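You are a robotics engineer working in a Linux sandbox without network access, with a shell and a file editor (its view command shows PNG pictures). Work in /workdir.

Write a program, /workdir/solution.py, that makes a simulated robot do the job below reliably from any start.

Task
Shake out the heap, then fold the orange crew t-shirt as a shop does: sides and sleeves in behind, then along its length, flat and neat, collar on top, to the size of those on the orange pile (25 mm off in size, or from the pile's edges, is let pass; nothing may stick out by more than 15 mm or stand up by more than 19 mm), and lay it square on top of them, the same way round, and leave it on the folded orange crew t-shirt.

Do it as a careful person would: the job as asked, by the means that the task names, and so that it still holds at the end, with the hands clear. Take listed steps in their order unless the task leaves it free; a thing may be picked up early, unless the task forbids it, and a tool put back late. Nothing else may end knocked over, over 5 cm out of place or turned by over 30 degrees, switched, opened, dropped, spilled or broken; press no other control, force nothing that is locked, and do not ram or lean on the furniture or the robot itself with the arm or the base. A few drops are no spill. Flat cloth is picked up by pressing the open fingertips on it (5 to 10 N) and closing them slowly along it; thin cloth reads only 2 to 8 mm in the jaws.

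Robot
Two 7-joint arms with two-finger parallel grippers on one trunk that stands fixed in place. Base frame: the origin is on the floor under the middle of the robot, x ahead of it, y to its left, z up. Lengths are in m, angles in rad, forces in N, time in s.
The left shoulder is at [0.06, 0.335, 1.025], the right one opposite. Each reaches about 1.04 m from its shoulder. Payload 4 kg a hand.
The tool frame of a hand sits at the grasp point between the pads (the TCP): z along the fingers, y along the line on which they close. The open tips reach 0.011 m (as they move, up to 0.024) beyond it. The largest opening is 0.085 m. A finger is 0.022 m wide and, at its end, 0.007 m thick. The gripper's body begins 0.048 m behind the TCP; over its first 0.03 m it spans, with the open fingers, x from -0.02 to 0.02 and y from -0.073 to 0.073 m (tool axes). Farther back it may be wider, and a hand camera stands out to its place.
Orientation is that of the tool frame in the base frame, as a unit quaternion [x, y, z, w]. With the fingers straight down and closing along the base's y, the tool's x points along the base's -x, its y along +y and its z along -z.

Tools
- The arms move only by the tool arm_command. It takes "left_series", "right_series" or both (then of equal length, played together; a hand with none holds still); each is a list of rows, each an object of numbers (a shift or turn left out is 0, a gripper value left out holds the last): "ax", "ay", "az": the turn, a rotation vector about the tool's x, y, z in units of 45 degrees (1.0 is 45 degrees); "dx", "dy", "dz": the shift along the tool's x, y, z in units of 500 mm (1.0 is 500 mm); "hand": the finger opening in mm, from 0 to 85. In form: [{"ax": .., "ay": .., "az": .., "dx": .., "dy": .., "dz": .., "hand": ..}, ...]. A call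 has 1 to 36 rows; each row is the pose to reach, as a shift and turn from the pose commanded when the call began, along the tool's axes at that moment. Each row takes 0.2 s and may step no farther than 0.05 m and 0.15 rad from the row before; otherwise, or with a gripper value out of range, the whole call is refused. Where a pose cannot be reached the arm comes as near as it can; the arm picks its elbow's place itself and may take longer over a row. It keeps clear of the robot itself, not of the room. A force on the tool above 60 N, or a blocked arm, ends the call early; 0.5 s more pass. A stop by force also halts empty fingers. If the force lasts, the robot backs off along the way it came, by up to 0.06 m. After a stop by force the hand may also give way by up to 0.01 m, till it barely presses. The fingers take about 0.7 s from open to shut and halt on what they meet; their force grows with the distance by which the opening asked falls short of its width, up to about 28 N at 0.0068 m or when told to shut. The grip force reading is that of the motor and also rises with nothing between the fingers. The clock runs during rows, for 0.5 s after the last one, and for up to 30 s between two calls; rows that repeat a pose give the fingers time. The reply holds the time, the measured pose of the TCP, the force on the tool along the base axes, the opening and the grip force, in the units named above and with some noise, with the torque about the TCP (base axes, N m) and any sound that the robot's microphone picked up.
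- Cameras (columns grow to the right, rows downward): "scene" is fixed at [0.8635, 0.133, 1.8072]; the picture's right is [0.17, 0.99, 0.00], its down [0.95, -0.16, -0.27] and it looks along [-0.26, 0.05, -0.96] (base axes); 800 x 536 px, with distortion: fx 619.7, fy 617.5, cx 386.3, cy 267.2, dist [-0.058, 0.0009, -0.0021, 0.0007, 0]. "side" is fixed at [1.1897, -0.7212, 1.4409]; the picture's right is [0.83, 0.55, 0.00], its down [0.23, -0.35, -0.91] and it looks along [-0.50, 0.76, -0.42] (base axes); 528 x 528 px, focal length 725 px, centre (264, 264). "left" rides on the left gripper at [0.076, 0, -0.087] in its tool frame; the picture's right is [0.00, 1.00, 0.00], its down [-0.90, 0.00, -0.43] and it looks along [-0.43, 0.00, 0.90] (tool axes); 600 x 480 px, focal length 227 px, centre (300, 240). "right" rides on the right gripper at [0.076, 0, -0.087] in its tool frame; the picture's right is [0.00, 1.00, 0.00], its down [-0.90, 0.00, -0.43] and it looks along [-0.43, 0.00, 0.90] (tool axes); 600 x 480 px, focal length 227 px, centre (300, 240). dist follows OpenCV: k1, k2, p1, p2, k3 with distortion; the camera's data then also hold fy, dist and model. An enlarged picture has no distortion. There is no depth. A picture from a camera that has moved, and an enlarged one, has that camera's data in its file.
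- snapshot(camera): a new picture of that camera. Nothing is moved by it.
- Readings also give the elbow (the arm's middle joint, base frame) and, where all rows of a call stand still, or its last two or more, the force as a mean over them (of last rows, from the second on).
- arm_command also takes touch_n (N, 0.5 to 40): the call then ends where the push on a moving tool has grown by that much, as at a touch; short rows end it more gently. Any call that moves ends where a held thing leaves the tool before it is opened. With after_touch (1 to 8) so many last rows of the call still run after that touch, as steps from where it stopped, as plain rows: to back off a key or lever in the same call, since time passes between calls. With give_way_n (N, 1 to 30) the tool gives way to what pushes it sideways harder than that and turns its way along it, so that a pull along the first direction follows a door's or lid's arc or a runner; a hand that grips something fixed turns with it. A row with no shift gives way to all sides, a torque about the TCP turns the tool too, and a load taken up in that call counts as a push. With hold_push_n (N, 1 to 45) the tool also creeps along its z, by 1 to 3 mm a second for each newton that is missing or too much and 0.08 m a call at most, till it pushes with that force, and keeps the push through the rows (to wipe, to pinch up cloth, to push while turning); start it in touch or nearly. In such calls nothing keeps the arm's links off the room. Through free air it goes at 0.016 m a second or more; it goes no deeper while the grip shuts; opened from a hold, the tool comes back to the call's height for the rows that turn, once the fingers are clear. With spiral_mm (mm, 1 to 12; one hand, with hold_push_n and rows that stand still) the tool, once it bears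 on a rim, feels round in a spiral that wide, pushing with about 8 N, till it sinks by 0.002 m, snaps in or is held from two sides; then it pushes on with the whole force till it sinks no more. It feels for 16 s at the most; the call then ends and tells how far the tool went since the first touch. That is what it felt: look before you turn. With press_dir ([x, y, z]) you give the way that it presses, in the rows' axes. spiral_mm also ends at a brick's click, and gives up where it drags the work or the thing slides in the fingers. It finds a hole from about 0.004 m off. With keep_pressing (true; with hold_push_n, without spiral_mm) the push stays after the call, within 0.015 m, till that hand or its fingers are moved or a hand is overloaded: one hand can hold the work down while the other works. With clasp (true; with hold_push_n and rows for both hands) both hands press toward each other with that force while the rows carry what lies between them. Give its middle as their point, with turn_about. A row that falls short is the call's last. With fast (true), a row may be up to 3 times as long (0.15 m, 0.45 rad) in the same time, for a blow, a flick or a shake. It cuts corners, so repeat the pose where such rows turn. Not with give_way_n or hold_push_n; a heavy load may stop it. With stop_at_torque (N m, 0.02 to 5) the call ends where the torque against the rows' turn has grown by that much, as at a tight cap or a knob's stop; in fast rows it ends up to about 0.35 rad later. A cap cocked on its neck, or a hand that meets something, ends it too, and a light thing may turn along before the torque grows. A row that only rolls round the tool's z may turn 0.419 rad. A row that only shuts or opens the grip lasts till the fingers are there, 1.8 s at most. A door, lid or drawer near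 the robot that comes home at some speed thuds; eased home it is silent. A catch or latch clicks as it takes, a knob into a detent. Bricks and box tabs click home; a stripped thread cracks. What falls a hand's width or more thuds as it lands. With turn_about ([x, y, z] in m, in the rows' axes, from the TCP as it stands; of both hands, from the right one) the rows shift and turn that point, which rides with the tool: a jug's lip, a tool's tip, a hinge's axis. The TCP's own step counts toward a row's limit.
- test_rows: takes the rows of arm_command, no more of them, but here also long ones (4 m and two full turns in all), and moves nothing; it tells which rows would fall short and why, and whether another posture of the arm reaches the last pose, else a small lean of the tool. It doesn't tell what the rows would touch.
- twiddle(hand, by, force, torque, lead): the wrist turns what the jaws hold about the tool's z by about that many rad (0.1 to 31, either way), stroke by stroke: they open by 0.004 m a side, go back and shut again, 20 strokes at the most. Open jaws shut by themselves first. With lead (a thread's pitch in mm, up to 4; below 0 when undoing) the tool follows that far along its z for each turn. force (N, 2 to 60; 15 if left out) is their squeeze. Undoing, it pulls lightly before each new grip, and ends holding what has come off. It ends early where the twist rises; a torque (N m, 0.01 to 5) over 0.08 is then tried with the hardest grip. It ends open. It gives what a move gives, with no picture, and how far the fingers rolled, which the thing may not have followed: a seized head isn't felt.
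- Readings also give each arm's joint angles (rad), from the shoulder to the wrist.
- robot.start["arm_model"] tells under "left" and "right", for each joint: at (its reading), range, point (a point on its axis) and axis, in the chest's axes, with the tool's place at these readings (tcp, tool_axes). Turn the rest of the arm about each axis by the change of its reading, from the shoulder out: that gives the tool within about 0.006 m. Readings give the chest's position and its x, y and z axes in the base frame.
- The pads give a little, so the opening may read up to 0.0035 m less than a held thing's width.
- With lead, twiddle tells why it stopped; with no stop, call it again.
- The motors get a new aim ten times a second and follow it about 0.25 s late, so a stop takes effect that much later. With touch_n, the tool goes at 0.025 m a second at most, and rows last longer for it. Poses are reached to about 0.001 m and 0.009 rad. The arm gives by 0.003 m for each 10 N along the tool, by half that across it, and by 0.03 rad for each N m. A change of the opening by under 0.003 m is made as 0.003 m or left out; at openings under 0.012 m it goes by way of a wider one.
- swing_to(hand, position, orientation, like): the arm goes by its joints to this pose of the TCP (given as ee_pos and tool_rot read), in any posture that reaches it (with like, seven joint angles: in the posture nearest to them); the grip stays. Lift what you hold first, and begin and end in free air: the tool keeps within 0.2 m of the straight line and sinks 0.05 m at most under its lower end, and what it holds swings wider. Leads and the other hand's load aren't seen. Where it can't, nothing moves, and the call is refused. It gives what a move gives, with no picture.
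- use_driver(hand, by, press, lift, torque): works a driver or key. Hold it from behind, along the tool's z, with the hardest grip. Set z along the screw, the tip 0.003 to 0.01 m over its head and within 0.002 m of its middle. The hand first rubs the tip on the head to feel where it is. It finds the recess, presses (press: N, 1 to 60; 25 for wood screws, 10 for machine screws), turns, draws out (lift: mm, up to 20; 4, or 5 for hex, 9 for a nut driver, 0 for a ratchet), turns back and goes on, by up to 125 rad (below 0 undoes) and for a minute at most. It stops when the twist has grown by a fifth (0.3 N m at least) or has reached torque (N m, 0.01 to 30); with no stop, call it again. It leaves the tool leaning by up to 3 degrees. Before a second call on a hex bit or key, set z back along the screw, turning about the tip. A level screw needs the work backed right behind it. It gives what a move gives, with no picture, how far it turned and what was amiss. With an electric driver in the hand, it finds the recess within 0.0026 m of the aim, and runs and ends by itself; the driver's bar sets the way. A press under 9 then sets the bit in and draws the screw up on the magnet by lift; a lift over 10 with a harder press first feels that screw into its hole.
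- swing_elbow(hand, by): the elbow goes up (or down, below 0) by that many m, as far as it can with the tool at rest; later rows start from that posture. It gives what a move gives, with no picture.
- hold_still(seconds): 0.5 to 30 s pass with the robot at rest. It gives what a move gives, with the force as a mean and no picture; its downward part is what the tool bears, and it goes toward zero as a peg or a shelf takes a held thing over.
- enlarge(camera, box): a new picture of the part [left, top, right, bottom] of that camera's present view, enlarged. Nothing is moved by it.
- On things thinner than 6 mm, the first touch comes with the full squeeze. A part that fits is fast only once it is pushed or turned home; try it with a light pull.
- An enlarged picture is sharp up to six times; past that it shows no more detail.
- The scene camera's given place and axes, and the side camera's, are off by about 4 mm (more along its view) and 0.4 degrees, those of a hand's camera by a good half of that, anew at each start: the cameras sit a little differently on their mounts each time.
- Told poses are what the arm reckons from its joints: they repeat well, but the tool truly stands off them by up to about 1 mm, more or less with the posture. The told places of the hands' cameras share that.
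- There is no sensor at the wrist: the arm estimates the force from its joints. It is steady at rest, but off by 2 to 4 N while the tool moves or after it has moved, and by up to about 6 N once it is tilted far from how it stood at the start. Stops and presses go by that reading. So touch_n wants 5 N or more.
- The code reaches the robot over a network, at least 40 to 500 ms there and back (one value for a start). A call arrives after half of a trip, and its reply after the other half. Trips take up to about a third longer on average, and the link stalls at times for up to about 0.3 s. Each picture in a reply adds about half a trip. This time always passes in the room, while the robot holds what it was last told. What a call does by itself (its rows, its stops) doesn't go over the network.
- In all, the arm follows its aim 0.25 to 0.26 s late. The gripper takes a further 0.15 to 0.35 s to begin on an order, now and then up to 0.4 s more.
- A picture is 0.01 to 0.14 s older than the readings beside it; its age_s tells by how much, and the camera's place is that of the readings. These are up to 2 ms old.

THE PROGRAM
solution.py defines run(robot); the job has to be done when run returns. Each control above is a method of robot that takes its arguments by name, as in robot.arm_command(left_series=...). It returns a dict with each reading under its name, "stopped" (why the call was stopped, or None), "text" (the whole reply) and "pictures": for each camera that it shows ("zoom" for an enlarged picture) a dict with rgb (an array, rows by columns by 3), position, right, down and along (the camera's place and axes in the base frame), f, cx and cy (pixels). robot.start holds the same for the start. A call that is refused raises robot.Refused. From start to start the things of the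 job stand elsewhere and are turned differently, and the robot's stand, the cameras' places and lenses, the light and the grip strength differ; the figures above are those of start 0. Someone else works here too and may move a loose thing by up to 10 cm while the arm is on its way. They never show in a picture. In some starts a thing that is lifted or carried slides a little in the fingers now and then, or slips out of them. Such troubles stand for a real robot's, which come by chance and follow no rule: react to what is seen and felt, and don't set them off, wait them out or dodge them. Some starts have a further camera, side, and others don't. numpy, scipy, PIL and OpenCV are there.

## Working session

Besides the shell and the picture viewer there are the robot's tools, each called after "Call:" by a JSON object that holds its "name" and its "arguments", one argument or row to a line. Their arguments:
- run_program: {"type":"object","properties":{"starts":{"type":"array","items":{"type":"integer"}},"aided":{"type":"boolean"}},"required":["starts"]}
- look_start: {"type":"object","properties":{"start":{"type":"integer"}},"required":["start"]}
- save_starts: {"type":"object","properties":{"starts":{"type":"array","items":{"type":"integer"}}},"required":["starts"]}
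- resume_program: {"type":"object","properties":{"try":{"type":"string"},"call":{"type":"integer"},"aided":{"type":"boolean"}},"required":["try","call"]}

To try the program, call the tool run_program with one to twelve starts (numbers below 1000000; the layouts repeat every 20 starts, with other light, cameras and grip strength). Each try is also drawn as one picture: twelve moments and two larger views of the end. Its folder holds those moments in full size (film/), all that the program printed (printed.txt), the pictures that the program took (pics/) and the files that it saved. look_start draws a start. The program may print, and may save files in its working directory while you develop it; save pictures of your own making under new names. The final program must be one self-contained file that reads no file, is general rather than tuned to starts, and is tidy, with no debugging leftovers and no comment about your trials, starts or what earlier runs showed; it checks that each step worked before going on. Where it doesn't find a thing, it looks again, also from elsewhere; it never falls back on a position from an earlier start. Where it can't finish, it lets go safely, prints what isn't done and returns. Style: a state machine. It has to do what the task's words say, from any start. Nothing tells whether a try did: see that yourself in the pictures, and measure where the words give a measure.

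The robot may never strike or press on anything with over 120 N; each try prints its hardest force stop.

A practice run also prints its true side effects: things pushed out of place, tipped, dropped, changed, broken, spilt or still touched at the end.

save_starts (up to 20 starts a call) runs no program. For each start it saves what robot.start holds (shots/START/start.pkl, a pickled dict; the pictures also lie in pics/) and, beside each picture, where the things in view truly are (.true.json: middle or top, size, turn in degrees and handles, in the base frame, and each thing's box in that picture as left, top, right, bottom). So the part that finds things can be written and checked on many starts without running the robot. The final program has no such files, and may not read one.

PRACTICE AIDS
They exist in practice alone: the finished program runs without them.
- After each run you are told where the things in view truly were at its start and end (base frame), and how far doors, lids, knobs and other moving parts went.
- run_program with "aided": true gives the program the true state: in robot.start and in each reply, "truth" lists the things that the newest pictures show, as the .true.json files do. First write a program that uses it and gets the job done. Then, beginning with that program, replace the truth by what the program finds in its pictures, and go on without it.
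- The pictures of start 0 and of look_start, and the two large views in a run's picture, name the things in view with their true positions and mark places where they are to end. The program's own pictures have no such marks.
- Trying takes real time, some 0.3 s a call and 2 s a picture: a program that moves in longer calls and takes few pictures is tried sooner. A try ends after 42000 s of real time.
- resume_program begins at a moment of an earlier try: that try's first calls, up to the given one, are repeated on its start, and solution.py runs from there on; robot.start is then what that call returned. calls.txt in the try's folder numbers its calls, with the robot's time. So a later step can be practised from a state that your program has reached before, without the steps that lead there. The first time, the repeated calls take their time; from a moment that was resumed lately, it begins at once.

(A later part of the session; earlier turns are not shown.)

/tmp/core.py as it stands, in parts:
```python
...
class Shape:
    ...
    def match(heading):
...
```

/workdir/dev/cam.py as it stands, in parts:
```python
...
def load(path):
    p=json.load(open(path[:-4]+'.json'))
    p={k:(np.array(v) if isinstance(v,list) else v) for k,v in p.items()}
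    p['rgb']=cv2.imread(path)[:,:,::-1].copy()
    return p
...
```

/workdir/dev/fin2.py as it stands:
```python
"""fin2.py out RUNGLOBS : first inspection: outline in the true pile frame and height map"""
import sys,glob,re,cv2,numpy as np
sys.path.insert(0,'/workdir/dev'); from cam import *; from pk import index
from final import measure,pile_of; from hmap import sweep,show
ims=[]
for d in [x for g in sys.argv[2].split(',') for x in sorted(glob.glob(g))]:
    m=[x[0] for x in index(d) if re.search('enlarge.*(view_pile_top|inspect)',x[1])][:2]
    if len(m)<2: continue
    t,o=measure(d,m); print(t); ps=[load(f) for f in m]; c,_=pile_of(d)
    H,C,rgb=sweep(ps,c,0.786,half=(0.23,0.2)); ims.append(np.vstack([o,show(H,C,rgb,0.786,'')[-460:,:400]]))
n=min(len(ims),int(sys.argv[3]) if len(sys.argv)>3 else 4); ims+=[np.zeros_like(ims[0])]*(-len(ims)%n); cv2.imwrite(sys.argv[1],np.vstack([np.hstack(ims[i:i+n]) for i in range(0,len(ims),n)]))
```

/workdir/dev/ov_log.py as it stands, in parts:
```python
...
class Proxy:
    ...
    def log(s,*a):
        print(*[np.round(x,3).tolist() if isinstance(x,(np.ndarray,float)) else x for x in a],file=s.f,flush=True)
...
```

View /workdir/view/b.png

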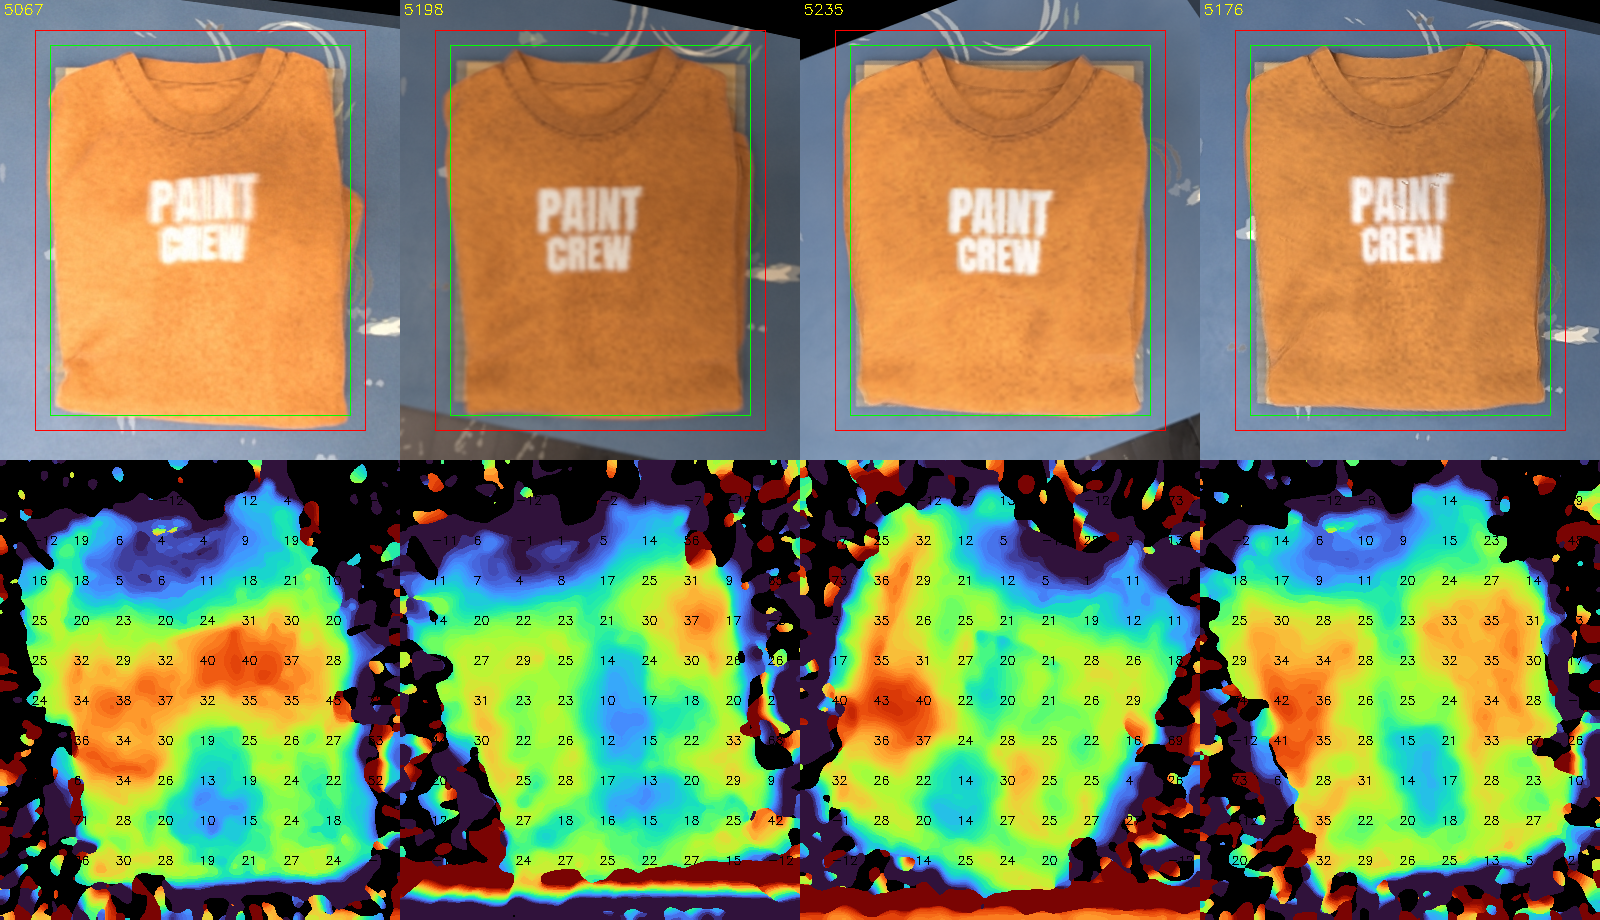

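View /workdir/view/c.png

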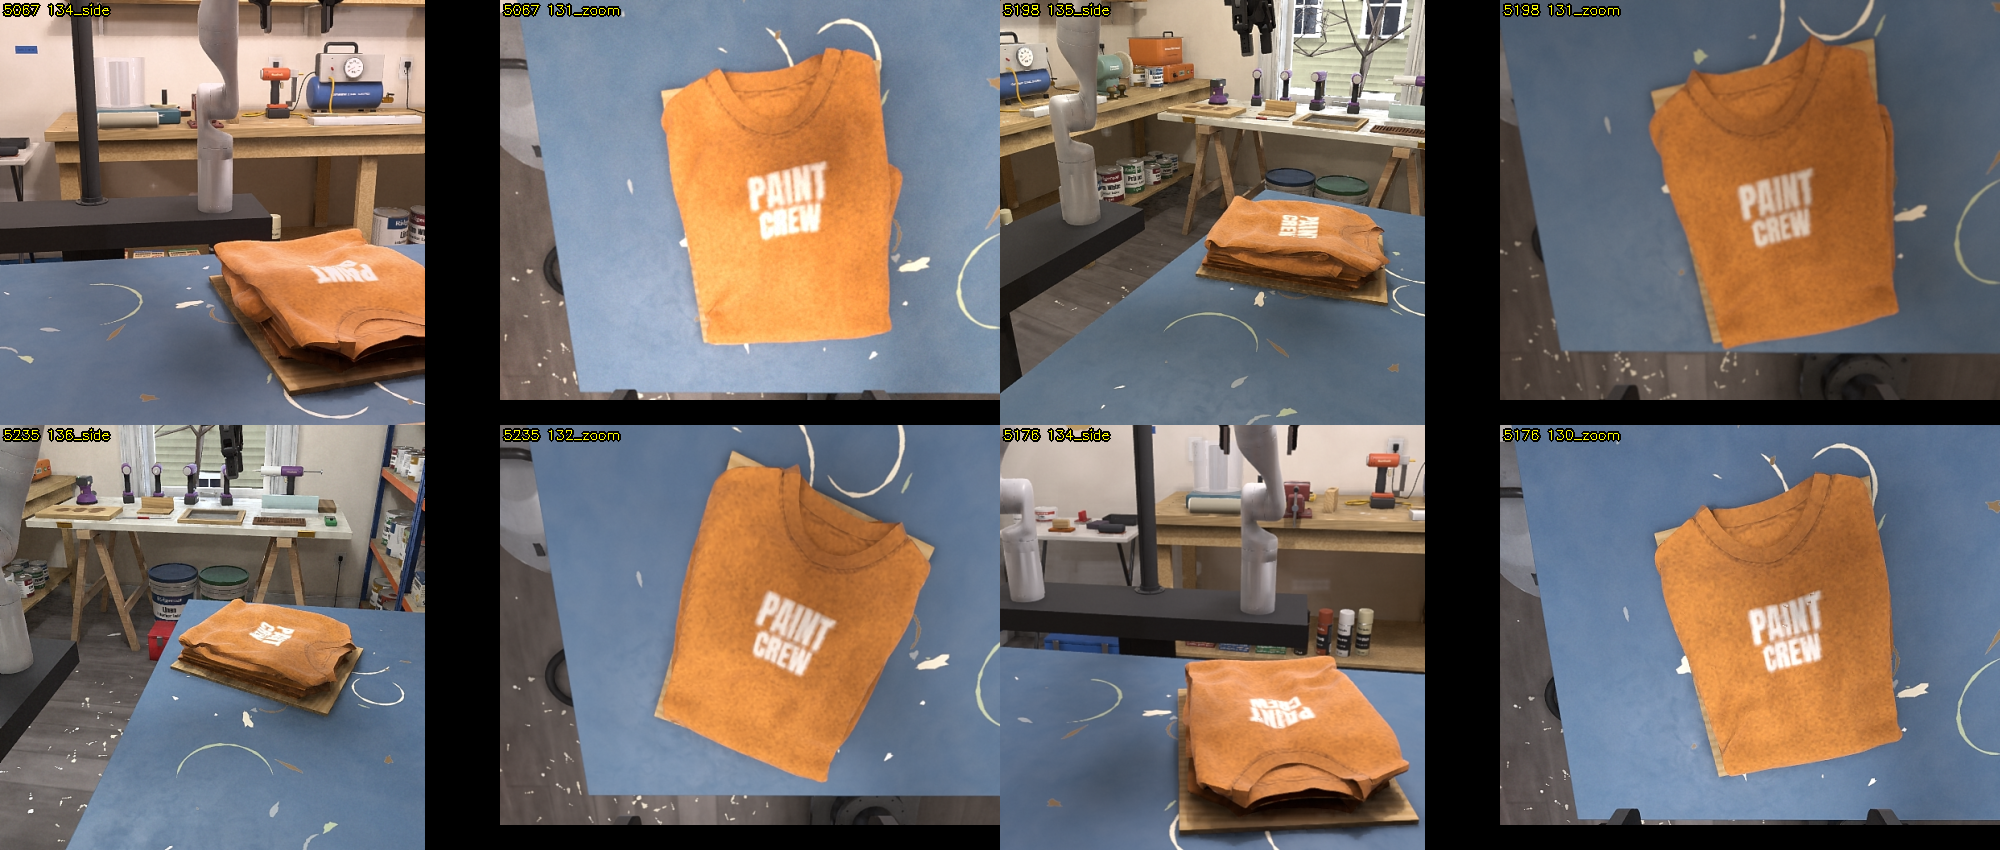

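```bash
cd /workdir; python3 dev/fin2.py view/b.png 'runs/013*,runs/014*' 10; head -c 1500 runs/014_start5067/calls.txt; echo; for d in runs/013* runs/014*; do echo "${d##*start} $(awk '/== STATE fold_length/{f=1} /== STATE carry/{if(f) exit} f' $d/log.txt | grep -E 'fold_length/fold_length\[' | head -1| sed -E 's/.*L \[([^]]*)\] ([0-9.]+) .* R \[([^]]*)\] ([0-9.]+) .*/\2 \4/') $(grep -m1 holds $d/log.txt) $(grep -m1 packet $d/log.txt) $(grep -m1 'TOP' $d/log.txt | sed 's/.* h / h /')"; done
```

```text
4000 L  143  144  146  145  138  135  135 | R -134 -141 -144 -140 -140 -140 -138 | near -196 -196 -196 far  166 | size 292 x 365
4026 L  149  147  145  140  139  134  133 | R -145 -149 -145 -145 -143 -143 -136 | near -182 -192 -197 far  171 | size 300 x 369
4064 L  152  152  151  144  143  139  136 | R -145 -151 -145 -146 -144 -134 -137 | near -185 -190 -194 far  177 | size 305 x 374
4088 L  142  144  141  138  138  136  133 | R -151 -157 -156 -151 -150 -148 -146 | near -182 -187 -188 far  172 | size 301 x 363
4111 L  150  151  149  145  144  138  143 | R -130 -130 -137 -139 -137 -131 -130 | near -184 -194 -191 far  182 | size 290 x 377
4134 L  155  156  154  152  148  145  141 | R -129 -127 -137 -131 -130 -130 -131 | near -187 -187 -179 far  204 | size 296 x 392
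4157 L  132  140  138  134  132  131  131 | R -143 -144 -150 -149 -149 -144 -142 | near -190 -198 -205 far  174 | size 292 x 381
5001 L  140  143  139  133  130  131  130 | R -146 -150 -149 -147 -145 -144 -145 | near -188 -192 -188 far  175 | size 294 x 370
5023 L  133  138  138  133  130  130  130 | R -149 -152 -157 -154 -148 -146 -147 | near -180 -190 -190 far  175 | size 296 x 369
5045 L  150  149  147  142  139  136  136 | R -135 -145 -145 -143 -141 -140 -142 | near -189 -192 -189 far  180 | size 298 x 375
5067 L  150  149  149  143  141  137  141 | R -131 -137 -159 -147 -142 -143 -143 | near -181 -191 -196 far  180 | size 311 x 377
5089 L  143  151  148  144  143  141  136 | R -128 -133 -137 -132 -135 -136 -131 | near -180 -180 -169 far  187 | size 291 x 368
5110 L  157  160  155  147  145  137  140 | R -149 -149 -149 -144 -143 -139 -137 | near -174 -179 -182 far  185 | size 310 x 370
5132 L  133  135  132  127  125  126  125 | R -147 -155 -152 -153 -151 -142 -144 | near -175 -181 -179 far  174 | size 291 x 359
5153 L  149  144  141  135  133  132  130 | R -148 -152 -151 -150 -148 -146 -146 | near -175 -180 -180 far  189 | size 302 x 373
5176 L  152  153  147  142  136  130  132 | R -133 -139 -144 -142 -137 -139 -142 | near -173 -178 -172 far  185 | size 297 x 364
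5198 L  154  153  150  142  137  133  135 | R -132 -147 -148 -143 -141 -136 -140 | near -181 -186 -180 far  182 | size 304 x 370
5219 L  157  149  146  140  138  136  135 | R -144 -147 -144 -144 -144 -140 -138 | near -175 -179 -174 far  184 | size 305 x 365
5235 L  152  154  155  150  142  139  134 | R -140 -145 -142 -143 -142 -133 -136 | near -170 -182 -183 far  177 | size 301 x 362
1 8.7 s swing_to
2 15.8 s swing_to
3 16.2 s snapshot
4 18.2 s arm_command
5 18.6 s snapshot
6 22.0 s arm_command
7 22.4 s snapshot
8 23.0 s snapshot
9 26.3 s arm_command
10 26.7 s snapshot
11 28.6 s arm_command
12 32.2 s arm_command
13 33.2 s arm_command
14 37.3 s arm_command
15 40.1 s arm_command
16 45.1 s arm_command
17 45.5 s snapshot
18 48.5 s arm_command
19 48.8 s snapshot
20 50.8 s arm_command
21 53.1 s arm_command
22 54.9 s arm_command
23 58.4 s arm_command
24 63.0 s arm_command
25 64.1 s arm_command
26 66.0 s arm_command
27 71.5 s arm_command
28 75.7 s arm_command
29 76.1 s snapshot
30 78.8 s arm_command
31 79.2 s snapshot
32 81.2 s arm_command
33 84.8 s arm_command
34 85.9 s arm_command
35 89.4 s arm_command
36 92.0 s arm_command
37 93.0 s arm_command
38 95.9 s arm_command
39 101.0 s arm_command
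40 105.3 s arm_command
41 105.7 s snapshot
42 106.3 s snapshot
43 110.0 s arm_command
44 110.4 s snapshot
45 111.0 s snapshot
46 113.6 s arm_command
47 116.3 s arm_command
48 117.4 s arm_command
49 121.4 s arm_command
50 124.1 s arm_command
51 125.2 s arm_command
52 127.8 s arm_command
53 133.8 s arm_command
54 139.2 s arm_command
55 139.6 s snapshot
56 140.1 s snapshot
57 143.8 s arm_command
58 144.2 s snapshot
59 144.8 s snapshot
60 146.8 s arm_command
61 149.2 s arm_command
62 151.1 s arm_command
63 154.5 s arm_command
64 160.4 s arm_command
65 160.8 s snapshot
66 161.3 s snapshot
67 164.6 s arm_command
68 165.0 s snapshot
69 165.6 s snapshot
70 167.6 s arm_command
71 169.
4000 2.8 3.6     packet [0.363, -0.122] 0.8 0.328 0.28  h [0.036, 0.039, 0.045]
4026 3.1 3.1     packet [0.36, -0.089] 3.2 0.336 0.278  h [0.027, 0.028, 0.04]
4055 3.9 3.2     packet [0.366, -0.087] 1.4 0.312 0.278 
4064 3.1 3.5 #104 carry/grasp/grasp/holds_all_layers[2] t 205.0 wall 7596 L [0.667, 0.027, 0.762] 6.6 20.4 [-2.2, -0.5, -1.5] R [0.674, -0.174, 0.763] 8.2 14.0 [-1.8, -0.1, 0.3]    packet [0.36, -0.089] 2.2 0.338 0.274  h [0.031, 0.036, 0.048]
4088 2.8 3.2     packet [0.362, -0.117] -1.5 0.338 0.29  h [0.028, 0.031, 0.039]
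4111 2.0 2.9 #101 carry/grasp/grasp/holds_all_layers[2] t 220.3 wall 8639 L [0.688, -0.008, 0.763] 7.9 13.1 [1.4, 0.5, -0.7] R [0.69, -0.228, 0.766] 7.2 32.3 [-0.2, 0.7, 1.8]    packet [0.365, -0.125] 0.7 0.347 0.278  h [0.025, 0.031, 0.042]
4134 1.6 3.2     packet [0.364, -0.08] 0.9 0.351 0.276  h [0.018, 0.021, 0.031]
4157 4.0 3.2 #101 carry/grasp/grasp/holds_all_layers[2] t 208.6 wall 7755 L [0.672, 0.022, 0.762] 8.0 14.2 [0.7, -0.2, -2.8] R [0.677, -0.189, 0.765] 7.2 24.3 [-0.6, 0.4, -1.2]    packet [0.366, -0.097] 1.3 0.341 0.282  h [0.028, 0.033, 0.042]
4172    
4198    
4219    
4222    
5001 3.1 3.5    holds [-0.002, 0.1] [0.002, -0.1]    packet [0.363, -0.121] 1.1 0.332 0.272  h [0.033, 0.037, 0.043, 0.045]
5023 3.2 3.6    holds [-0.003, 0.107] [0.003, -0.107]    packet [0.368, -0.052] -2.2 0.333 0.28  h [0.031, 0.036, 0.046, 0.078]
5045 1.9 3.5    holds [-0.002, 0.1] [0.002, -0.1]    packet [0.37, -0.126] -1.1 0.316 0.274  h [0.031, 0.033, 0.042, 0.043]
5067 2.4 1.7    holds [-0.007, 0.107] [0.007, -0.107]    packet [0.357, -0.113] 1.1 0.347 0.282  h [0.027, 0.036, 0.042, 0.043]
5089 2.9 4.3    holds [0.003, 0.103] [-0.003, -0.103]    packet [0.355, -0.086] 2.8 0.341 0.282  h [0.019, 0.022, 0.03, 0.034]
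5110 2.0 2.0    holds [-0.003, 0.107] [0.003, -0.107]    packet [0.365, -0.047] 0.3 0.346 0.292  h [0.031, 0.034, 0.04, 0.042]
5132 3.4 3.4    holds [-0.004, 0.1] [0.004, -0.1]    packet [0.363, -0.076] 0.6 0.325 0.272  h [0.027, 0.031, 0.042, 0.043]
5153 3.2 3.6    holds [-0.004, 0.103] [0.004, -0.103]    packet [0.359, -0.141] 1.3 0.353 0.276  h [0.031, 0.036, 0.045, 0.046]
5176 3.1 3.1    holds [-0.001, 0.103] [0.001, -0.103]    packet [0.362, -0.153] 1.2 0.335 0.284  h [0.028, 0.034, 0.042, 0.043]
5198 1.9 2.9    holds [0.002, 0.102] [-0.002, -0.102]    packet [0.36, -0.178] 2.6 0.345 0.284  h [0.025, 0.028, 0.037, 0.042]
5219 2.8 3.6    holds [-0.002, 0.102] [0.002, -0.102]    packet [0.362, -0.07] -1.1 0.332 0.278  h [0.025, 0.028, 0.04, 0.099]
5235 3.3 4.0    holds [-0.004, 0.104] [0.004, -0.104]    packet [0.361, -0.07] 2.0 0.324 0.274  h [0.027, 0.031, 0.046, 0.046]
```

```bash
cd /workdir; for s in 5235 5198 5067; do echo "=== $s"; awk '/== STATE take_off/{f++} f>=1&&f<=2' runs/014_start$s/log.txt | grep -v '^     J' | grep -E 'take_off\[|pinch|!|TOP' | sed -E 's/ R \[.*//' | cut -c1-260 | head -10; done; grep -l "take_off" runs/012*/log.txt | while read f; do echo $f; grep -E 'take_off(/pinch)?\[|take_off/pinch' $f | sed -E 's/ R \[.*//' | head -4; done
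```

```text
=== 5235
   TOP size [0.366, 0.303] lo [-0.184, -0.149] hi [0.182, 0.154] h [0.03, 0.034, 0.049, 0.049]
#112 take_off[7] t 237.0 wall 8874 L [0.653, 0.567, 0.836] 60.1 0.0 [1.3, 0.5, 3.6]
#113 take_off/pinch[9] t 244.2 wall 9214 L [0.653, 0.567, 0.798] 0.0 20.7 [0.2, -0.5, 6.4]
#114 take_off/pinch[1] t 245.0 wall 9258 L [0.652, 0.568, 0.816] 0.0 20.2 [0.2, 1.1, 1.8]
   TOP size [0.37, 0.305] lo [-0.191, -0.157] hi [0.179, 0.148] h [0.028, 0.031, 0.042, 0.084]
#133 take_off[7] t 263.7 wall 9402 L [0.501, 0.361, 0.871] 60.1 0.0 [1.0, 2.0, 2.4]
#134 take_off/pinch[9] t 266.7 wall 9414 L [0.501, 0.361, 0.861] 0.0 20.4 [0.5, 0.9, 1.9]
#135 take_off/pinch[1] t 267.4 wall 9418 L [0.5, 0.362, 0.882] 0.0 21.2 [2.1, 1.3, 1.3]
=== 5198
   TOP size [0.372, 0.307] lo [-0.187, -0.152] hi [0.185, 0.155] h [0.025, 0.03, 0.037, 0.042]
#112 take_off[7] t 246.1 wall 9572 L [0.709, 0.298, 0.83] 60.5 0.0 [-0.2, 1.0, 0.6]
#113 take_off/pinch[9] t 250.5 wall 9741 L [0.71, 0.301, 0.8] 7.7 37.4 [-0.8, 2.1, 6.6]
#114 take_off/pinch[1] t 251.4 wall 9784 L [0.708, 0.299, 0.815] 7.0 36.6 [-1.7, 0.5, -1.7]
#115 take_off[10] t 254.1 wall 9870 L [0.707, 0.297, 1.425] 7.0 36.3 [-1.3, 0.6, -1.9]
#125 trail/grasp/grasp/pinch[3] t 279.5 wall 10688 L [0.599, 0.35, 0.88] 6.7 35.1 [-0.7, -0.5, -1.0]
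#126 trail/grasp/grasp/pinch[1] t 280.4 wall 10721 L [0.6, 0.35, 0.879] 6.7 35.1 [-0.7, -0.6, -0.9]
     ! stopped in row 6 (right hand): the force on the tool changed by as much as was asked; the commanded pose now lies on the row's line, as far along as the tool got
     ! stopped in row 7 (right hand): the force on the tool changed by as much as was asked; the commanded pose now lies on the row's line, as far along as the tool got
#141 trail/grasp/grasp/pinch[3] t 315.4 wall 11675 L [0.731, -0.167, 0.746] 3.2 40.5 [0.2, -0.9, 8.6]
=== 5067
   TOP size [0.378, 0.311] lo [-0.19, -0.162] hi [0.188, 0.15] h [0.024, 0.033, 0.039, 0.083]
#112 take_off[7] t 259.0 wall 9661 L [0.535, 0.508, 0.872] 59.8 0.1 [2.6, -1.2, 0.4]
#113 take_off/pinch[9] t 262.4 wall 9672 L [0.535, 0.507, 0.85] 0.0 32.3 [-0.1, -0.1, 1.8]
#114 take_off/pinch[1] t 263.5 wall 9676 L [0.535, 0.508, 0.872] 0.0 31.8 [-0.5, 2.5, -0.4]
   TOP size [0.378, 0.311] lo [-0.2, -0.16] hi [0.178, 0.151] h [0.024, 0.033, 0.04, 0.099]
#134 take_off[6] t 291.3 wall 9766 L [0.541, 0.407, 0.889] 59.8 0.0 [-0.2, 0.5, 1.1]
#135 take_off/pinch[9] t 294.8 wall 9776 L [0.54, 0.407, 0.872] 0.0 29.8 [-0.3, -0.5, 2.7]
#136 take_off/pinch[1] t 295.9 wall 9780 L [0.54, 0.406, 0.894] 0.0 30.0 [0.4, 1.4, 1.7]
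runs/012_start3045/log.txt
#119 take_off[7] t 225.4 wall 7443 L [0.776, 0.284, 0.841] 60.5 0.1 [0.7, 0.9, 1.0]
#120 take_off/pinch[9] t 232.2 wall 7748 L [0.777, 0.285, 0.797] 1.6 21.7 [0.0, -1.3, 6.1]
#121 take_off/pinch[1] t 233.7 wall 7834 L [0.776, 0.284, 0.817] 1.6 21.4 [0.8, -1.3, 0.0]
#122 take_off[11] t 236.7 wall 7949 L [0.779, 0.284, 1.436] 1.6 22.2 [-2.0, 1.4, -0.7]
```

```bash
cd /workdir; awk '/== STATE take_hem/{f=1} /== STATE span/{if(f) exit} f' runs/014_start5132/log.txt | grep -v '^     J' | grep -v snapshot | cut -c1-230 | head -24; grep -h TAUT runs/014*/log.txt | awk '{a[$2]=a[$2]" "$3} END{for(k in a) print k, a[k]}'; python3 - <<'E'
import json,glob,numpy as np
for k in range(20):
    f=glob.glob('/workdir/shots/%d/pics/*scene.true.json'%k)
    if not f: continue
    T=json.load(open(f[0])); 
    if k==0: print(str(T)[:1200])
E
```

```text
== STATE take_hem
   spot left [0.929, 0.1] deeper 0.0 open 0.045 goal 
   spot right [0.921, -0.331] deeper 0.0 open 0.045 goal 
#43 take_hem/grasp/grasp[6] t 106.0 wall 4249 L [0.89, 0.101, 0.847] 45.2 0.1 [-1.8, -1.4, 2.8] R [0.892, -0.328, 0.853] 44.8 0.0 [-0.6, -2.7, -0.3]
#46 take_hem/grasp/grasp[4] t 108.9 wall 4295 L [0.934, 0.102, 0.746] 45.2 0.5 [-0.3, -0.3, 5.6] R [0.923, -0.331, 0.745] 44.8 0.0 [0.4, -1.6, -0.4]
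#47 take_hem/grasp/grasp/pinch[3] t 114.9 wall 4552 L [0.935, 0.099, 0.748] 7.6 5.9 [-2.5, -3.1, 8.4] R [0.925, -0.326, 0.747] 3.4 21.0 [-1.2, 2.3, 8.9]
#48 take_hem/grasp/grasp/pinch[1] t 116.6 wall 4636 L [0.934, 0.102, 0.764] 6.5 4.3 [-0.5, -2.4, 1.5] R [0.922, -0.33, 0.758] 3.4 20.4 [0.5, -0.5, -0.6]
== STATE draw_flat
#49 draw_flat/hold_up[9] t 120.4 wall 4791 L [0.62, 0.112, 1.497] 5.7 2.4 [-1.3, -0.4, 4.3] R [0.62, -0.286, 1.498] 3.0 21.0 [-0.2, -0.9, -0.6]
#50 draw_flat/pull_taut/pull_taut[10] t 123.0 wall 4907 L [0.62, 0.143, 1.496] 7.2 5.9 [-2.3, -5.4, 4.3] R [0.619, -0.316, 1.498] 3.4 21.1 [0.7, 1.0, -0.1]
     ! stopped in row 9 (left hand): the force on the tool changed by as much as was asked; the commanded pose now lies on the row's line, as far along as the tool got
#51 draw_flat/pull_taut/pull_taut[1] t 123.9 wall 4949 L [0.62, 0.136, 1.497] 6.5 4.6 [-2.2, -3.6, 4.2] R [0.62, -0.309, 1.498] 3.4 20.5 [-0.4, 0.7, -0.1]
   TAUT draw_flat 0.459
#52 draw_flat/shake[9] t 125.9 wall 5035 L [0.681, 0.138, 1.412] 0.0 16.4 [-1.5, -2.6, 3.1] R [0.682, -0.313, 1.408] 3.0 20.7 [0.4, -1.4, -0.9]
     ! stopped in row 6 (left hand): the held thing left the tool; the commanded pose is now the measured one
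== TROUBLE draw_flat no cloth in the left hand 
== STATE recover
#55 recover/release[4] t 128.8 wall 5132 L [0.68, 0.138, 1.492] 60.4 0.1 [-2.0, -1.6, 3.8] R [0.681, -0.312, 1.41] 3.0 20.5 [-0.3, -1.8, -1.5]
== STATE trail
#56 trail[6] t 130.8 wall 5196 L [0.499, 0.435, 1.189] 85.1 0.0 [-1.9, 1.9, 2.2] R [0.657, 0.034, 1.623] 3.0 21.0 [1.7, 0.0, -0.7]
#57 trail/shake[9] t 133.3 wall 5315 L [0.501, 0.434, 1.189] 85.1 0.0 [-1.6, -0.1, 0.7] R [0.655, 0.032, 1.625] 3.0 20.5 [1.2, -1.6, -0.3]
#58 trail/<genexpr>/lay_tail[18] t 139.1 wall 5571 L [0.491, 0.141, 1.29] 85.1 0.0 [-1.4, 0.7, 0.4] R [0.602, -0.567, 1.159] 3.0 20.8 [0.3, -0.8, -0.4]
   spot left [0.66, -0.113] deeper 0.0 open 0.045 goal 
#60 trail/grasp/grasp[5] t 141.6 wall 5675 L [0.653, -0.109, 0.851] 45.2 0.1 [1.6, -0.2, 1.4] R [0.601, -0.567, 1.16] 3.0 21.1 [-0.6, -1.6, -0.7]
span  0.736 0.805 0.806 0.78 0.784 0.741 0.741 0.78 0.744 0.807 0.811 0.794 0.513 0.731 0.751 0.771 0.728 0.776 0.793 0.741
hang  0.64 0.66 0.659 0.675 0.675 0.664 0.648 0.698 0.689 0.66 0.666 0.458 0.57 0.708 0.588 0.463 0.668 0.655
draw_flat  0.448 0.435 0.448 0.455 0.456 0.456 0.459 0.453 0.45 0.453 0.457 0.436 0.457 0.447 0.442 0.453
{'time_s': 0.0, 'things': [{'name': 'orange pile', 'top': [0.72, 0.431, 0.785], 'size': [0.3, 0.37], 'yaw': -76.0}, {'name': 'orange crew t-shirt', 'centre': [0.644, 0.025, 0.781], 'corners': [[0.747, -0.046, 0.749], [0.709, 0.11, 0.798], [0.544, 0.089, 0.748], [0.568, -0.105, 0.749]], 'top_z': 0.871, 'own_corners': [[0.549, 0.012, 0.749], [0.652, 0.047, 0.741], [0.558, -0.082, 0.748], [0.569, 0.089, 0.741]], 'lies_open': 0.12, 'neck': [0.75, -0.01, 0.744], 'box': [220, 257, 360, 385]}, {'name': 'folded orange crew t-shirt', 'centre': [0.718, 0.436, 0.778], 'size': [0.286, 0.372, 0.02], 'yaw': -75.0, 'tilt':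 0, 'foot_top_z': [0.769, 0.788], 'box': [429, 199, 660, 435]}, {'name': 'folded orange crew t-shirt', 'centre': [0.723, 0.432, 0.758], 'size': [0.286, 0.372, 0.02], 'yaw': -78.0, 'tilt': 0, 'foot_top_z': [0.745, 0.771], 'box': [427, 223, 626, 434]}, {'name': 'shirt board', 'centre': [0.72, 0.431, 0.744], 'size': [0.31, 0.38, 0.009], 'yaw': -76.0, 'tilt': 0, 'foot_top_z': [0.74, 0.749], 'box': [413, 194, 672, 462]}]}
```

```bash
cd /workdir; cat > dev/weak.py <<'E'
import re,glob,sys
pat=re.compile(r'^#(\d+) (\S+) t (\S+) wall \d+ L \[[^]]*\] (\S+) (\S+) \[[^]]*\] R \[[^]]*\] (\S+) (\S+)')
n=0
for f in sorted(sum((glob.glob(g+'/log.txt') for g in sys.argv[1].split(',')),[])):
    rows=[m.groups() for l in open(f) for m in [pat.match(l)] if m]
    for i,r in enumerate(rows):
        if r[1].endswith('pinch[1]'):
            for h,k in (('L',3),('R',5)):
                g,F=float(r[k]),float(r[k+1])
                if 0.7<g<20:
                    n+=1
                    if F<15: print(f.split('/')[1][-9:],r[0],r[1].split('/')[0],h,' | '.join('%s %s/%s'%(x[1].split('/')[-1],x[k],x[k+1]) for x in rows[i-1:i+5]))
print(n)
E
python3 dev/weak.py 'runs/012*,runs/013*,runs/014*' | cut -c1-230
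```

```text
start3001 34 hang_by_sleeves L pinch[3] 4.0/9.6 | pinch[1] 4.0/10.3 | hold_up[9] 3.7/10.4 | pull_taut[17] 4.0/10.3 | pull_taut[1] 4.0/9.2 | pull_taut[12] 4.0/10.6
start3001 111 carry R pinch[3] 7.7/11.8 | pinch[1] 7.7/10.9 | carry[12] 7.7/10.9 | through[12] 7.1/9.1 | through[15] 6.8/8.9 | through[7] 7.1/9.7
start3023 48 spread R pinch[3] 3.2/12.6 | pinch[1] 3.2/13.3 | hold_up[9] 3.2/12.1 | pull_taut[10] 3.2/12.7 | pull_taut[1] 3.2/12.3 | shake[9] 3.2/12.8
start3045 48 spread R pinch[3] 5.7/5.5 | pinch[1] 5.1/4.8 | hold_up[9] 4.9/4.2 | pull_taut[10] 5.1/4.9 | pull_taut[1] 4.9/3.9 | shake[9] 4.9/4.0
start3045 150 pick R pinch[3] 4.3/7.2 | pinch[1] 4.3/6.6 | trail[10] 4.1/6.1 | shake[9] 4.1/5.6 | trail[17] 4.1/5.8 | grasp[5] 4.1/5.7
start3045 159 trail R pinch[3] 4.1/6.0 | pinch[1] 4.1/6.0 | hold_up[8] 4.1/5.4 | pull_taut[22] 4.3/6.4 | pull_taut[1] 4.1/5.7 | pull_taut[13] 3.5/21.4
start3060 34 hang_by_sleeves L pinch[3] 4.7/11.8 | pinch[1] 4.0/8.0 | hold_up[9] 4.0/7.9 | pull_taut[12] 4.0/8.0 | pull_taut[1] 4.0/8.0 | shake[9] 4.0/8.2
start3075 34 hang_by_sleeves L pinch[3] 3.6/14.0 | pinch[1] 3.6/14.1 | hold_up[9] 3.6/13.8 | pull_taut[16] 3.6/13.2 | pull_taut[1] 3.6/13.4 | shake[9] 3.6/13.5
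start3086 100 carry L pinch[3] 7.2/11.0 | pinch[1] 6.1/8.0 | carry[12] 4.7/21.9 | through[12] 4.3/21.9 | through[16] 3.6/21.7 | through[7] 4.0/21.7
start3111 96 trail L pinch[3] 3.6/15.1 | pinch[1] 3.6/14.0 | hold_up[8] 3.6/14.0 | pull_taut[27] 3.6/15.4 | pull_taut[1] 3.6/14.4 | shake[5] 3.6/14.2
start3111 132 hang_by_sleeves L pinch[3] 3.2/9.7 | pinch[1] 3.2/8.8 | hold_up[9] 3.2/8.6 | pull_taut[22] 3.2/9.6 | pull_taut[1] 3.2/9.1 | pull_taut[17] 3.6/10.2
start3127 34 hang_by_sleeves L pinch[3] 4.3/10.0 | pinch[1] 4.0/7.4 | hold_up[9] 4.0/6.9 | pull_taut[11] 4.3/10.4 | pull_taut[1] 4.3/9.7 | shake[9] 4.3/9.2
start3127 48 spread R pinch[3] 4.3/10.4 | pinch[1] 4.0/7.9 | hold_up[9] 4.0/7.1 | pull_taut[11] 4.0/8.3 | pull_taut[1] 4.0/7.8 | shake[9] 4.0/7.5
start3127 113 pick R pinch[3] 4.0/8.6 | pinch[1] 4.0/7.5 | trail[9] 4.0/8.0 | shake[9] 4.0/7.8 | trail[17] 4.0/7.9 | grasp[5] 4.0/7.6
start3127 122 trail R pinch[3] 4.0/8.1 | pinch[1] 4.0/7.6 | hold_up[8] 4.0/7.9 | pull_taut[21] 4.3/9.2 | pull_taut[1] 4.0/9.0 | shake[5] 4.0/9.3
start3127 134 hang_by_sleeves L pinch[3] 6.5/15.5 | pinch[1] 6.0/13.9 | hold_up[9] 5.3/41.8 | pull_taut[11] 4.8/41.7 | pull_taut[1] 4.8/42.3 | shake[9] 4.8/41.7
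start3127 134 hang_by_sleeves R pinch[3] 4.0/8.2 | pinch[1] 4.0/8.1 | hold_up[9] 4.0/8.0 | pull_taut[11] 4.3/10.0 | pull_taut[1] 4.0/8.7 | shake[9] 4.0/8.9
start3152 99 trail L pinch[3] 3.2/6.6 | pinch[1] 2.7/6.6 | hold_up[8] 2.7/6.2 | pull_taut[19] 3.2/6.9 | pull_taut[1] 3.2/7.0 | shake[5] 3.2/7.1
start3152 124 trail L pinch[3] 3.2/5.0 | pinch[1] 2.7/4.6 | hold_up[8] 2.7/4.3 | pull_taut[23] 3.5/6.1 | pull_taut[1] 3.5/6.0 | shake[5] 3.5/5.9
start3178 76 pick R pinch[3] 7.1/14.8 | pinch[1] 6.8/13.4 | trail[10] 6.8/12.7 | shake[9] 6.8/12.8 | trail[17] 6.5/12.4 | grasp[6] 6.5/12.7
start3178 85 trail R pinch[3] 6.5/12.6 | pinch[1] 6.5/12.6 | hold_up[9] 6.5/11.6 | pull_taut[28] 6.8/13.3 | pull_taut[1] 6.8/13.0 | pull_taut[14] 6.8/13.4
start3178 126 hang_by_sleeves L pinch[3] 5.1/3.7 | pinch[1] 4.8/2.8 | hold_up[9] 5.1/2.8 | pull_taut[19] 4.1/25.8 | pull_taut[1] 3.7/25.9 | shake[9] 3.7/25.7
start3202 47 hang_by_sleeves L pinch[3] 4.1/8.1 | pinch[1] 4.1/7.8 | hold_up[9] 4.1/7.9 | pull_taut[11] 3.2/28.6 | pull_taut[1] 3.2/28.4 | shake[9] 3.2/28.7
start3202 96 fold_length L pinch[6] 3.6/7.1 | pinch[1] 2.4/4.3 | fold_length[14] 2.4/4.3 | release[9] 85.3/0.0 | swing[0] 85.3/0.0 | swing[0] 85.3/0.1
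start3202 96 fold_length R pinch[6] 5.2/6.3 | pinch[1] 4.3/3.4 | fold_length[14] 4.3/3.6 | release[9] 84.8/0.0 | swing[0] 84.8/0.0 | swing[0] 84.8/0.0
start4000 83 fold_length R pinch[6] 4.0/8.2 | pinch[1] 3.6/7.2 | fold_length[16] 3.6/7.2 | release[9] 85.2/0.0 | swing[0] 85.2/0.1 | swing[0] 85.2/0.1
start4026 48 take_hem R pinch[3] 5.1/6.3 | pinch[1] 4.8/5.4 | hold_up[9] 4.4/4.5 | pull_taut[10] 4.8/5.9 | pull_taut[1] 4.8/5.4 | shake[9] 4.8/5.3
start4055 22 trail L pinch[3] 4.8/11.1 | pinch[1] 4.4/10.3 | hold_up[8] 4.4/9.2 | pull_taut[25] 4.8/11.4 | pull_taut[1] 4.8/11.1 | shake[5] 4.8/11.1
start4055 83 fold_length L pinch[6] 3.9/11.6 | pinch[1] 3.9/11.5 | fold_length[16] 3.9/11.1 | release[9] 84.9/0.1 | swing[0] 84.9/0.0 | swing[0] 84.9/0.1
start4064 36 exchange L pinch[3] 3.9/9.7 | pinch[1] 3.5/8.9 | hold_up[9] 3.5/8.8 | pull_taut[15] 3.9/9.8 | pull_taut[1] 3.9/10.5 | shake[9] 3.9/9.6
start4064 103 carry R pinch[3] 9.0/15.1 | pinch[1] 8.2/14.7 | holds_all_layers[2] 8.2/14.0 | carry[12] 8.2/14.1 | through[23] 7.4/13.0 | through[14] 7.4/12.5
start4088 34 exchange L pinch[3] 3.6/8.8 | pinch[1] 3.6/8.8 | hold_up[9] 3.6/8.7 | pull_taut[12] 4.0/9.4 | pull_taut[1] 3.6/9.3 | shake[9] 3.6/9.8
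start4088 48 take_hem L pinch[3] 4.4/7.9 | pinch[1] 4.0/6.7 | hold_up[9] 4.0/6.0 | pull_taut[10] 4.4/8.2 | pull_taut[1] 4.0/6.6 | shake[9] 4.0/6.3
start4088 83 fold_length R pinch[6] 4.0/8.2 | pinch[1] 3.2/6.4 | fold_length[14] 3.2/5.7 | release[9] 85.2/0.0 | swing[0] 85.2/0.0 | swing[0] 85.2/0.0
start4111 72 fold_side R pinch[3] 4.9/8.5 | pinch[1] 4.3/7.4 | fold_side[9] 4.3/7.3 | release[11] 85.1/0.1 | grasp[6] 38.3/0.1 | grasp[4] 38.3/0.2
start4111 100 carry L pinch[3] 7.9/14.7 | pinch[1] 7.9/13.7 | holds_all_layers[2] 7.9/13.1 | carry[13] 7.6/13.3 | through[23] 7.6/12.4 | through[15] 7.2/11.4
start4134 34 exchange L pinch[3] 3.6/14.7 | pinch[1] 3.6/14.0 | hold_up[9] 3.2/13.8 | pull_taut[11] 3.6/14.1 | pull_taut[1] 3.6/13.8 | shake[9] 3.6/13.7
start4134 83 fold_length R pinch[6] 4.4/5.8 | pinch[1] 3.2/3.8 | fold_length[16] 3.2/3.4 | release[9] 85.2/0.0 | swing[0] 85.2/0.0 | swing[0] 85.2/0.0
start4157 22 trail L pinch[3] 5.1/8.5 | pinch[1] 4.5/5.5 | hold_up[8] 3.5/3.9 | pull_taut[22] 4.8/6.6 | pull_taut[1] 4.5/6.2 | shake[5] 4.0/5.6
start4157 83 fold_length L pinch[6] 4.8/5.0 | pinch[1] 4.0/4.1 | fold_length[16] 4.0/3.9 | release[9] 84.8/0.1 | swing[0] 85.1/0.1 | swing[0] 85.1/0.0
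start4157 100 carry L pinch[3] 8.0/14.3 | pinch[1] 8.0/14.6 | holds_all_layers[2] 8.0/14.2 | carry[12] 7.7/13.8 | through[21] 7.7/13.5 | through[16] 7.2/13.0
start4172 13 pick R pinch[7] 6.4/5.6 | pinch[1] 6.4/5.3 | trail[9] 6.0/4.0 | shake[9] 4.0/43.0 | lay_tail[18] 4.0/42.4 | grasp[5] 4.0/43.0
start4172 120 exchange L pinch[3] 4.4/8.6 | pinch[1] 4.0/7.5 | hold_up[10] 4.0/7.5 | pull_taut[27] 4.8/10.5 | pull_taut[1] 4.4/9.4 | pull_taut[17] 3.2/43.1
start4198 13 pick R pinch[7] 5.2/15.5 | pinch[1] 4.9/14.4 | trail[9] 4.3/13.5 | shake[9] 4.3/13.3 | lay_tail[17] 4.3/13.7 | look[2] 4.3/13.2
start4198 30 trail R pinch[3] 4.3/13.6 | pinch[1] 4.3/13.2 | hold_up[8] 4.3/13.9 | release[4] 4.3/13.7 | trail[7] 4.0/21.9 | shake[9] 3.6/21.6
start4198 127 pick R pinch[3] 3.6/7.3 | pinch[1] 3.6/6.4 | trail[9] 3.6/7.1 | shake[9] 3.6/6.7 | lay_tail[17] 3.6/6.8 | grasp[6] 3.6/6.4
start4198 136 trail R pinch[3] 3.6/6.7 | pinch[1] 3.6/6.9 | hold_up[8] 3.6/6.9 | pull_taut[26] 3.6/7.4 | pull_taut[1] 3.6/7.1 | pull_taut[13] 3.2/21.4
start4219 29 trail R pinch[3] 4.0/7.3 | pinch[1] 2.3/3.1 | hold_up[9] 2.3/3.9 | pull_taut[26] 0.0/17.6 | release[4] 60.4/0.0 | trail[5] 85.1/0.0
start4222 90 exchange R pinch[3] 3.8/13.5 | pinch[1] 3.8/13.4 | hold_up[9] 3.8/13.5 | pull_taut[16] 3.8/13.3 | pull_taut[1] 3.8/13.8 | pull_taut[12] 3.5/36.3
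start5001 48 take_hem R pinch[3] 3.5/12.7 | pinch[1] 3.5/12.8 | hold_up[9] 3.5/13.1 | pull_taut[10] 3.5/12.6 | pull_taut[1] 3.5/12.5 | shake[9] 3.5/13.3
start5023 22 trail L pinch[3] 4.4/6.6 | pinch[1] 4.0/4.6 | hold_up[8] 4.0/4.9 | pull_taut[21] 4.0/6.5 | pull_taut[1] 4.0/5.7 | shake[5] 4.0/6.1
start5023 48 take_hem L pinch[3] 3.6/13.9 | pinch[1] 3.2/13.2 | hold_up[9] 3.2/12.6 | pull_taut[10] 3.2/13.4 | pull_taut[1] 3.2/12.7 | shake[9] 3.2/13.1
start5089 83 fold_length R pinch[6] 4.3/5.5 | pinch[1] 4.1/4.6 | fold_length[16] 4.3/5.3 | release[9] 85.3/0.1 | swing[0] 85.3/0.0 | swing[0] 85.3/0.0
start5110 34 exchange L pinch[3] 4.1/12.5 | pinch[1] 3.6/11.2 | hold_up[9] 3.6/10.9 | pull_taut[13] 4.1/11.9 | pull_taut[1] 3.6/11.5 | shake[9] 3.6/11.6
start5110 48 take_hem R pinch[3] 4.8/10.1 | pinch[1] 4.4/8.8 | hold_up[9] 4.4/8.6 | pull_taut[10] 4.4/9.8 | pull_taut[1] 4.4/8.9 | shake[9] 4.4/9.0
start5132 48 take_hem L pinch[3] 7.6/5.9 | pinch[1] 6.5/4.3 | hold_up[9] 5.7/2.4 | pull_taut[10] 7.2/5.9 | pull_taut[1] 6.5/4.6 | shake[9] 0.0/16.4
start5132 100 exchange L pinch[3] 4.6/5.0 | pinch[1] 4.2/5.1 | hold_up[9] 4.2/5.1 | pull_taut[12] 4.6/5.5 | pull_taut[1] 4.6/5.7 | shake[9] 4.6/5.0
start5132 114 take_hem R pinch[3] 4.6/6.3 | pinch[1] 4.2/5.3 | hold_up[9] 4.2/4.9 | pull_taut[10] 4.2/5.0 | pull_taut[1] 4.2/5.6 | shake[9] 4.2/5.4
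start5153 34 exchange L pinch[3] 4.4/4.5 | pinch[1] 4.4/2.9 | hold_up[9] 4.0/3.2 | pull_taut[11] 4.7/4.8 | pull_taut[1] 4.4/4.4 | shake[9] 4.4/4.0
start5198 34 exchange L pinch[3] 3.5/6.4 | pinch[1] 3.5/5.7 | hold_up[9] 3.5/5.9 | pull_taut[16] 3.8/6.7 | pull_taut[1] 3.5/5.9 | shake[9] 3.5/6.1
start5198 48 take_hem R pinch[3] 3.5/11.6 | pinch[1] 3.5/11.7 | hold_up[9] 3.5/11.5 | pull_taut[10] 3.5/11.0 | pull_taut[1] 3.5/10.8 | shake[9] 3.5/11.0
start5198 154 exchange L pinch[3] 3.2/11.6 | pinch[1] 3.2/11.4 | hold_up[9] 3.2/10.5 | pull_taut[33] 3.5/12.0 | pull_taut[1] 3.2/10.5 | pull_taut[29] 3.5/12.9
start5198 207 trail L pinch[3] 3.8/8.4 | pinch[1] 3.8/7.2 | hold_up[8] 3.8/6.3 | pull_taut[28] 3.5/6.5 | pull_taut[1] 3.5/5.8 | pull_taut[14] 4.5/8.5
start5198 276 pick R pinch[3] 4.8/9.6 | pinch[1] 4.8/8.7 | trail[10] 4.5/8.0 | shake[9] 4.5/7.6 | lay_tail[17] 4.5/7.5 | grasp[6] 4.5/7.8
start5198 285 trail R pinch[3] 4.5/7.1 | pinch[1] 4.5/7.3 | hold_up[9] 4.5/7.3 | pull_taut[29] 3.5/41.1 | pull_taut[1] 3.5/41.0 | shake[5] 3.5/40.9
start5219 34 exchange L pinch[3] 5.3/9.0 | pinch[1] 4.5/3.9 | hold_up[9] 4.5/4.5 | pull_taut[11] 4.5/6.0 | pull_taut[1] 4.5/5.1 | shake[9] 4.5/5.1
start5219 48 take_hem R pinch[3] 3.6/11.7 | pinch[1] 3.6/11.9 | hold_up[9] 3.6/11.5 | pull_taut[10] 3.6/11.3 | pull_taut[1] 3.6/11.7 | shake[9] 3.6/11.7
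start5235 34 exchange L pinch[3] 4.4/5.9 | pinch[1] 4.4/6.1 | hold_up[9] 4.4/5.3 | pull_taut[14] 3.5/27.7 | pull_taut[1] 3.5/28.3 | shake[9] 3.5/27.7
615
```

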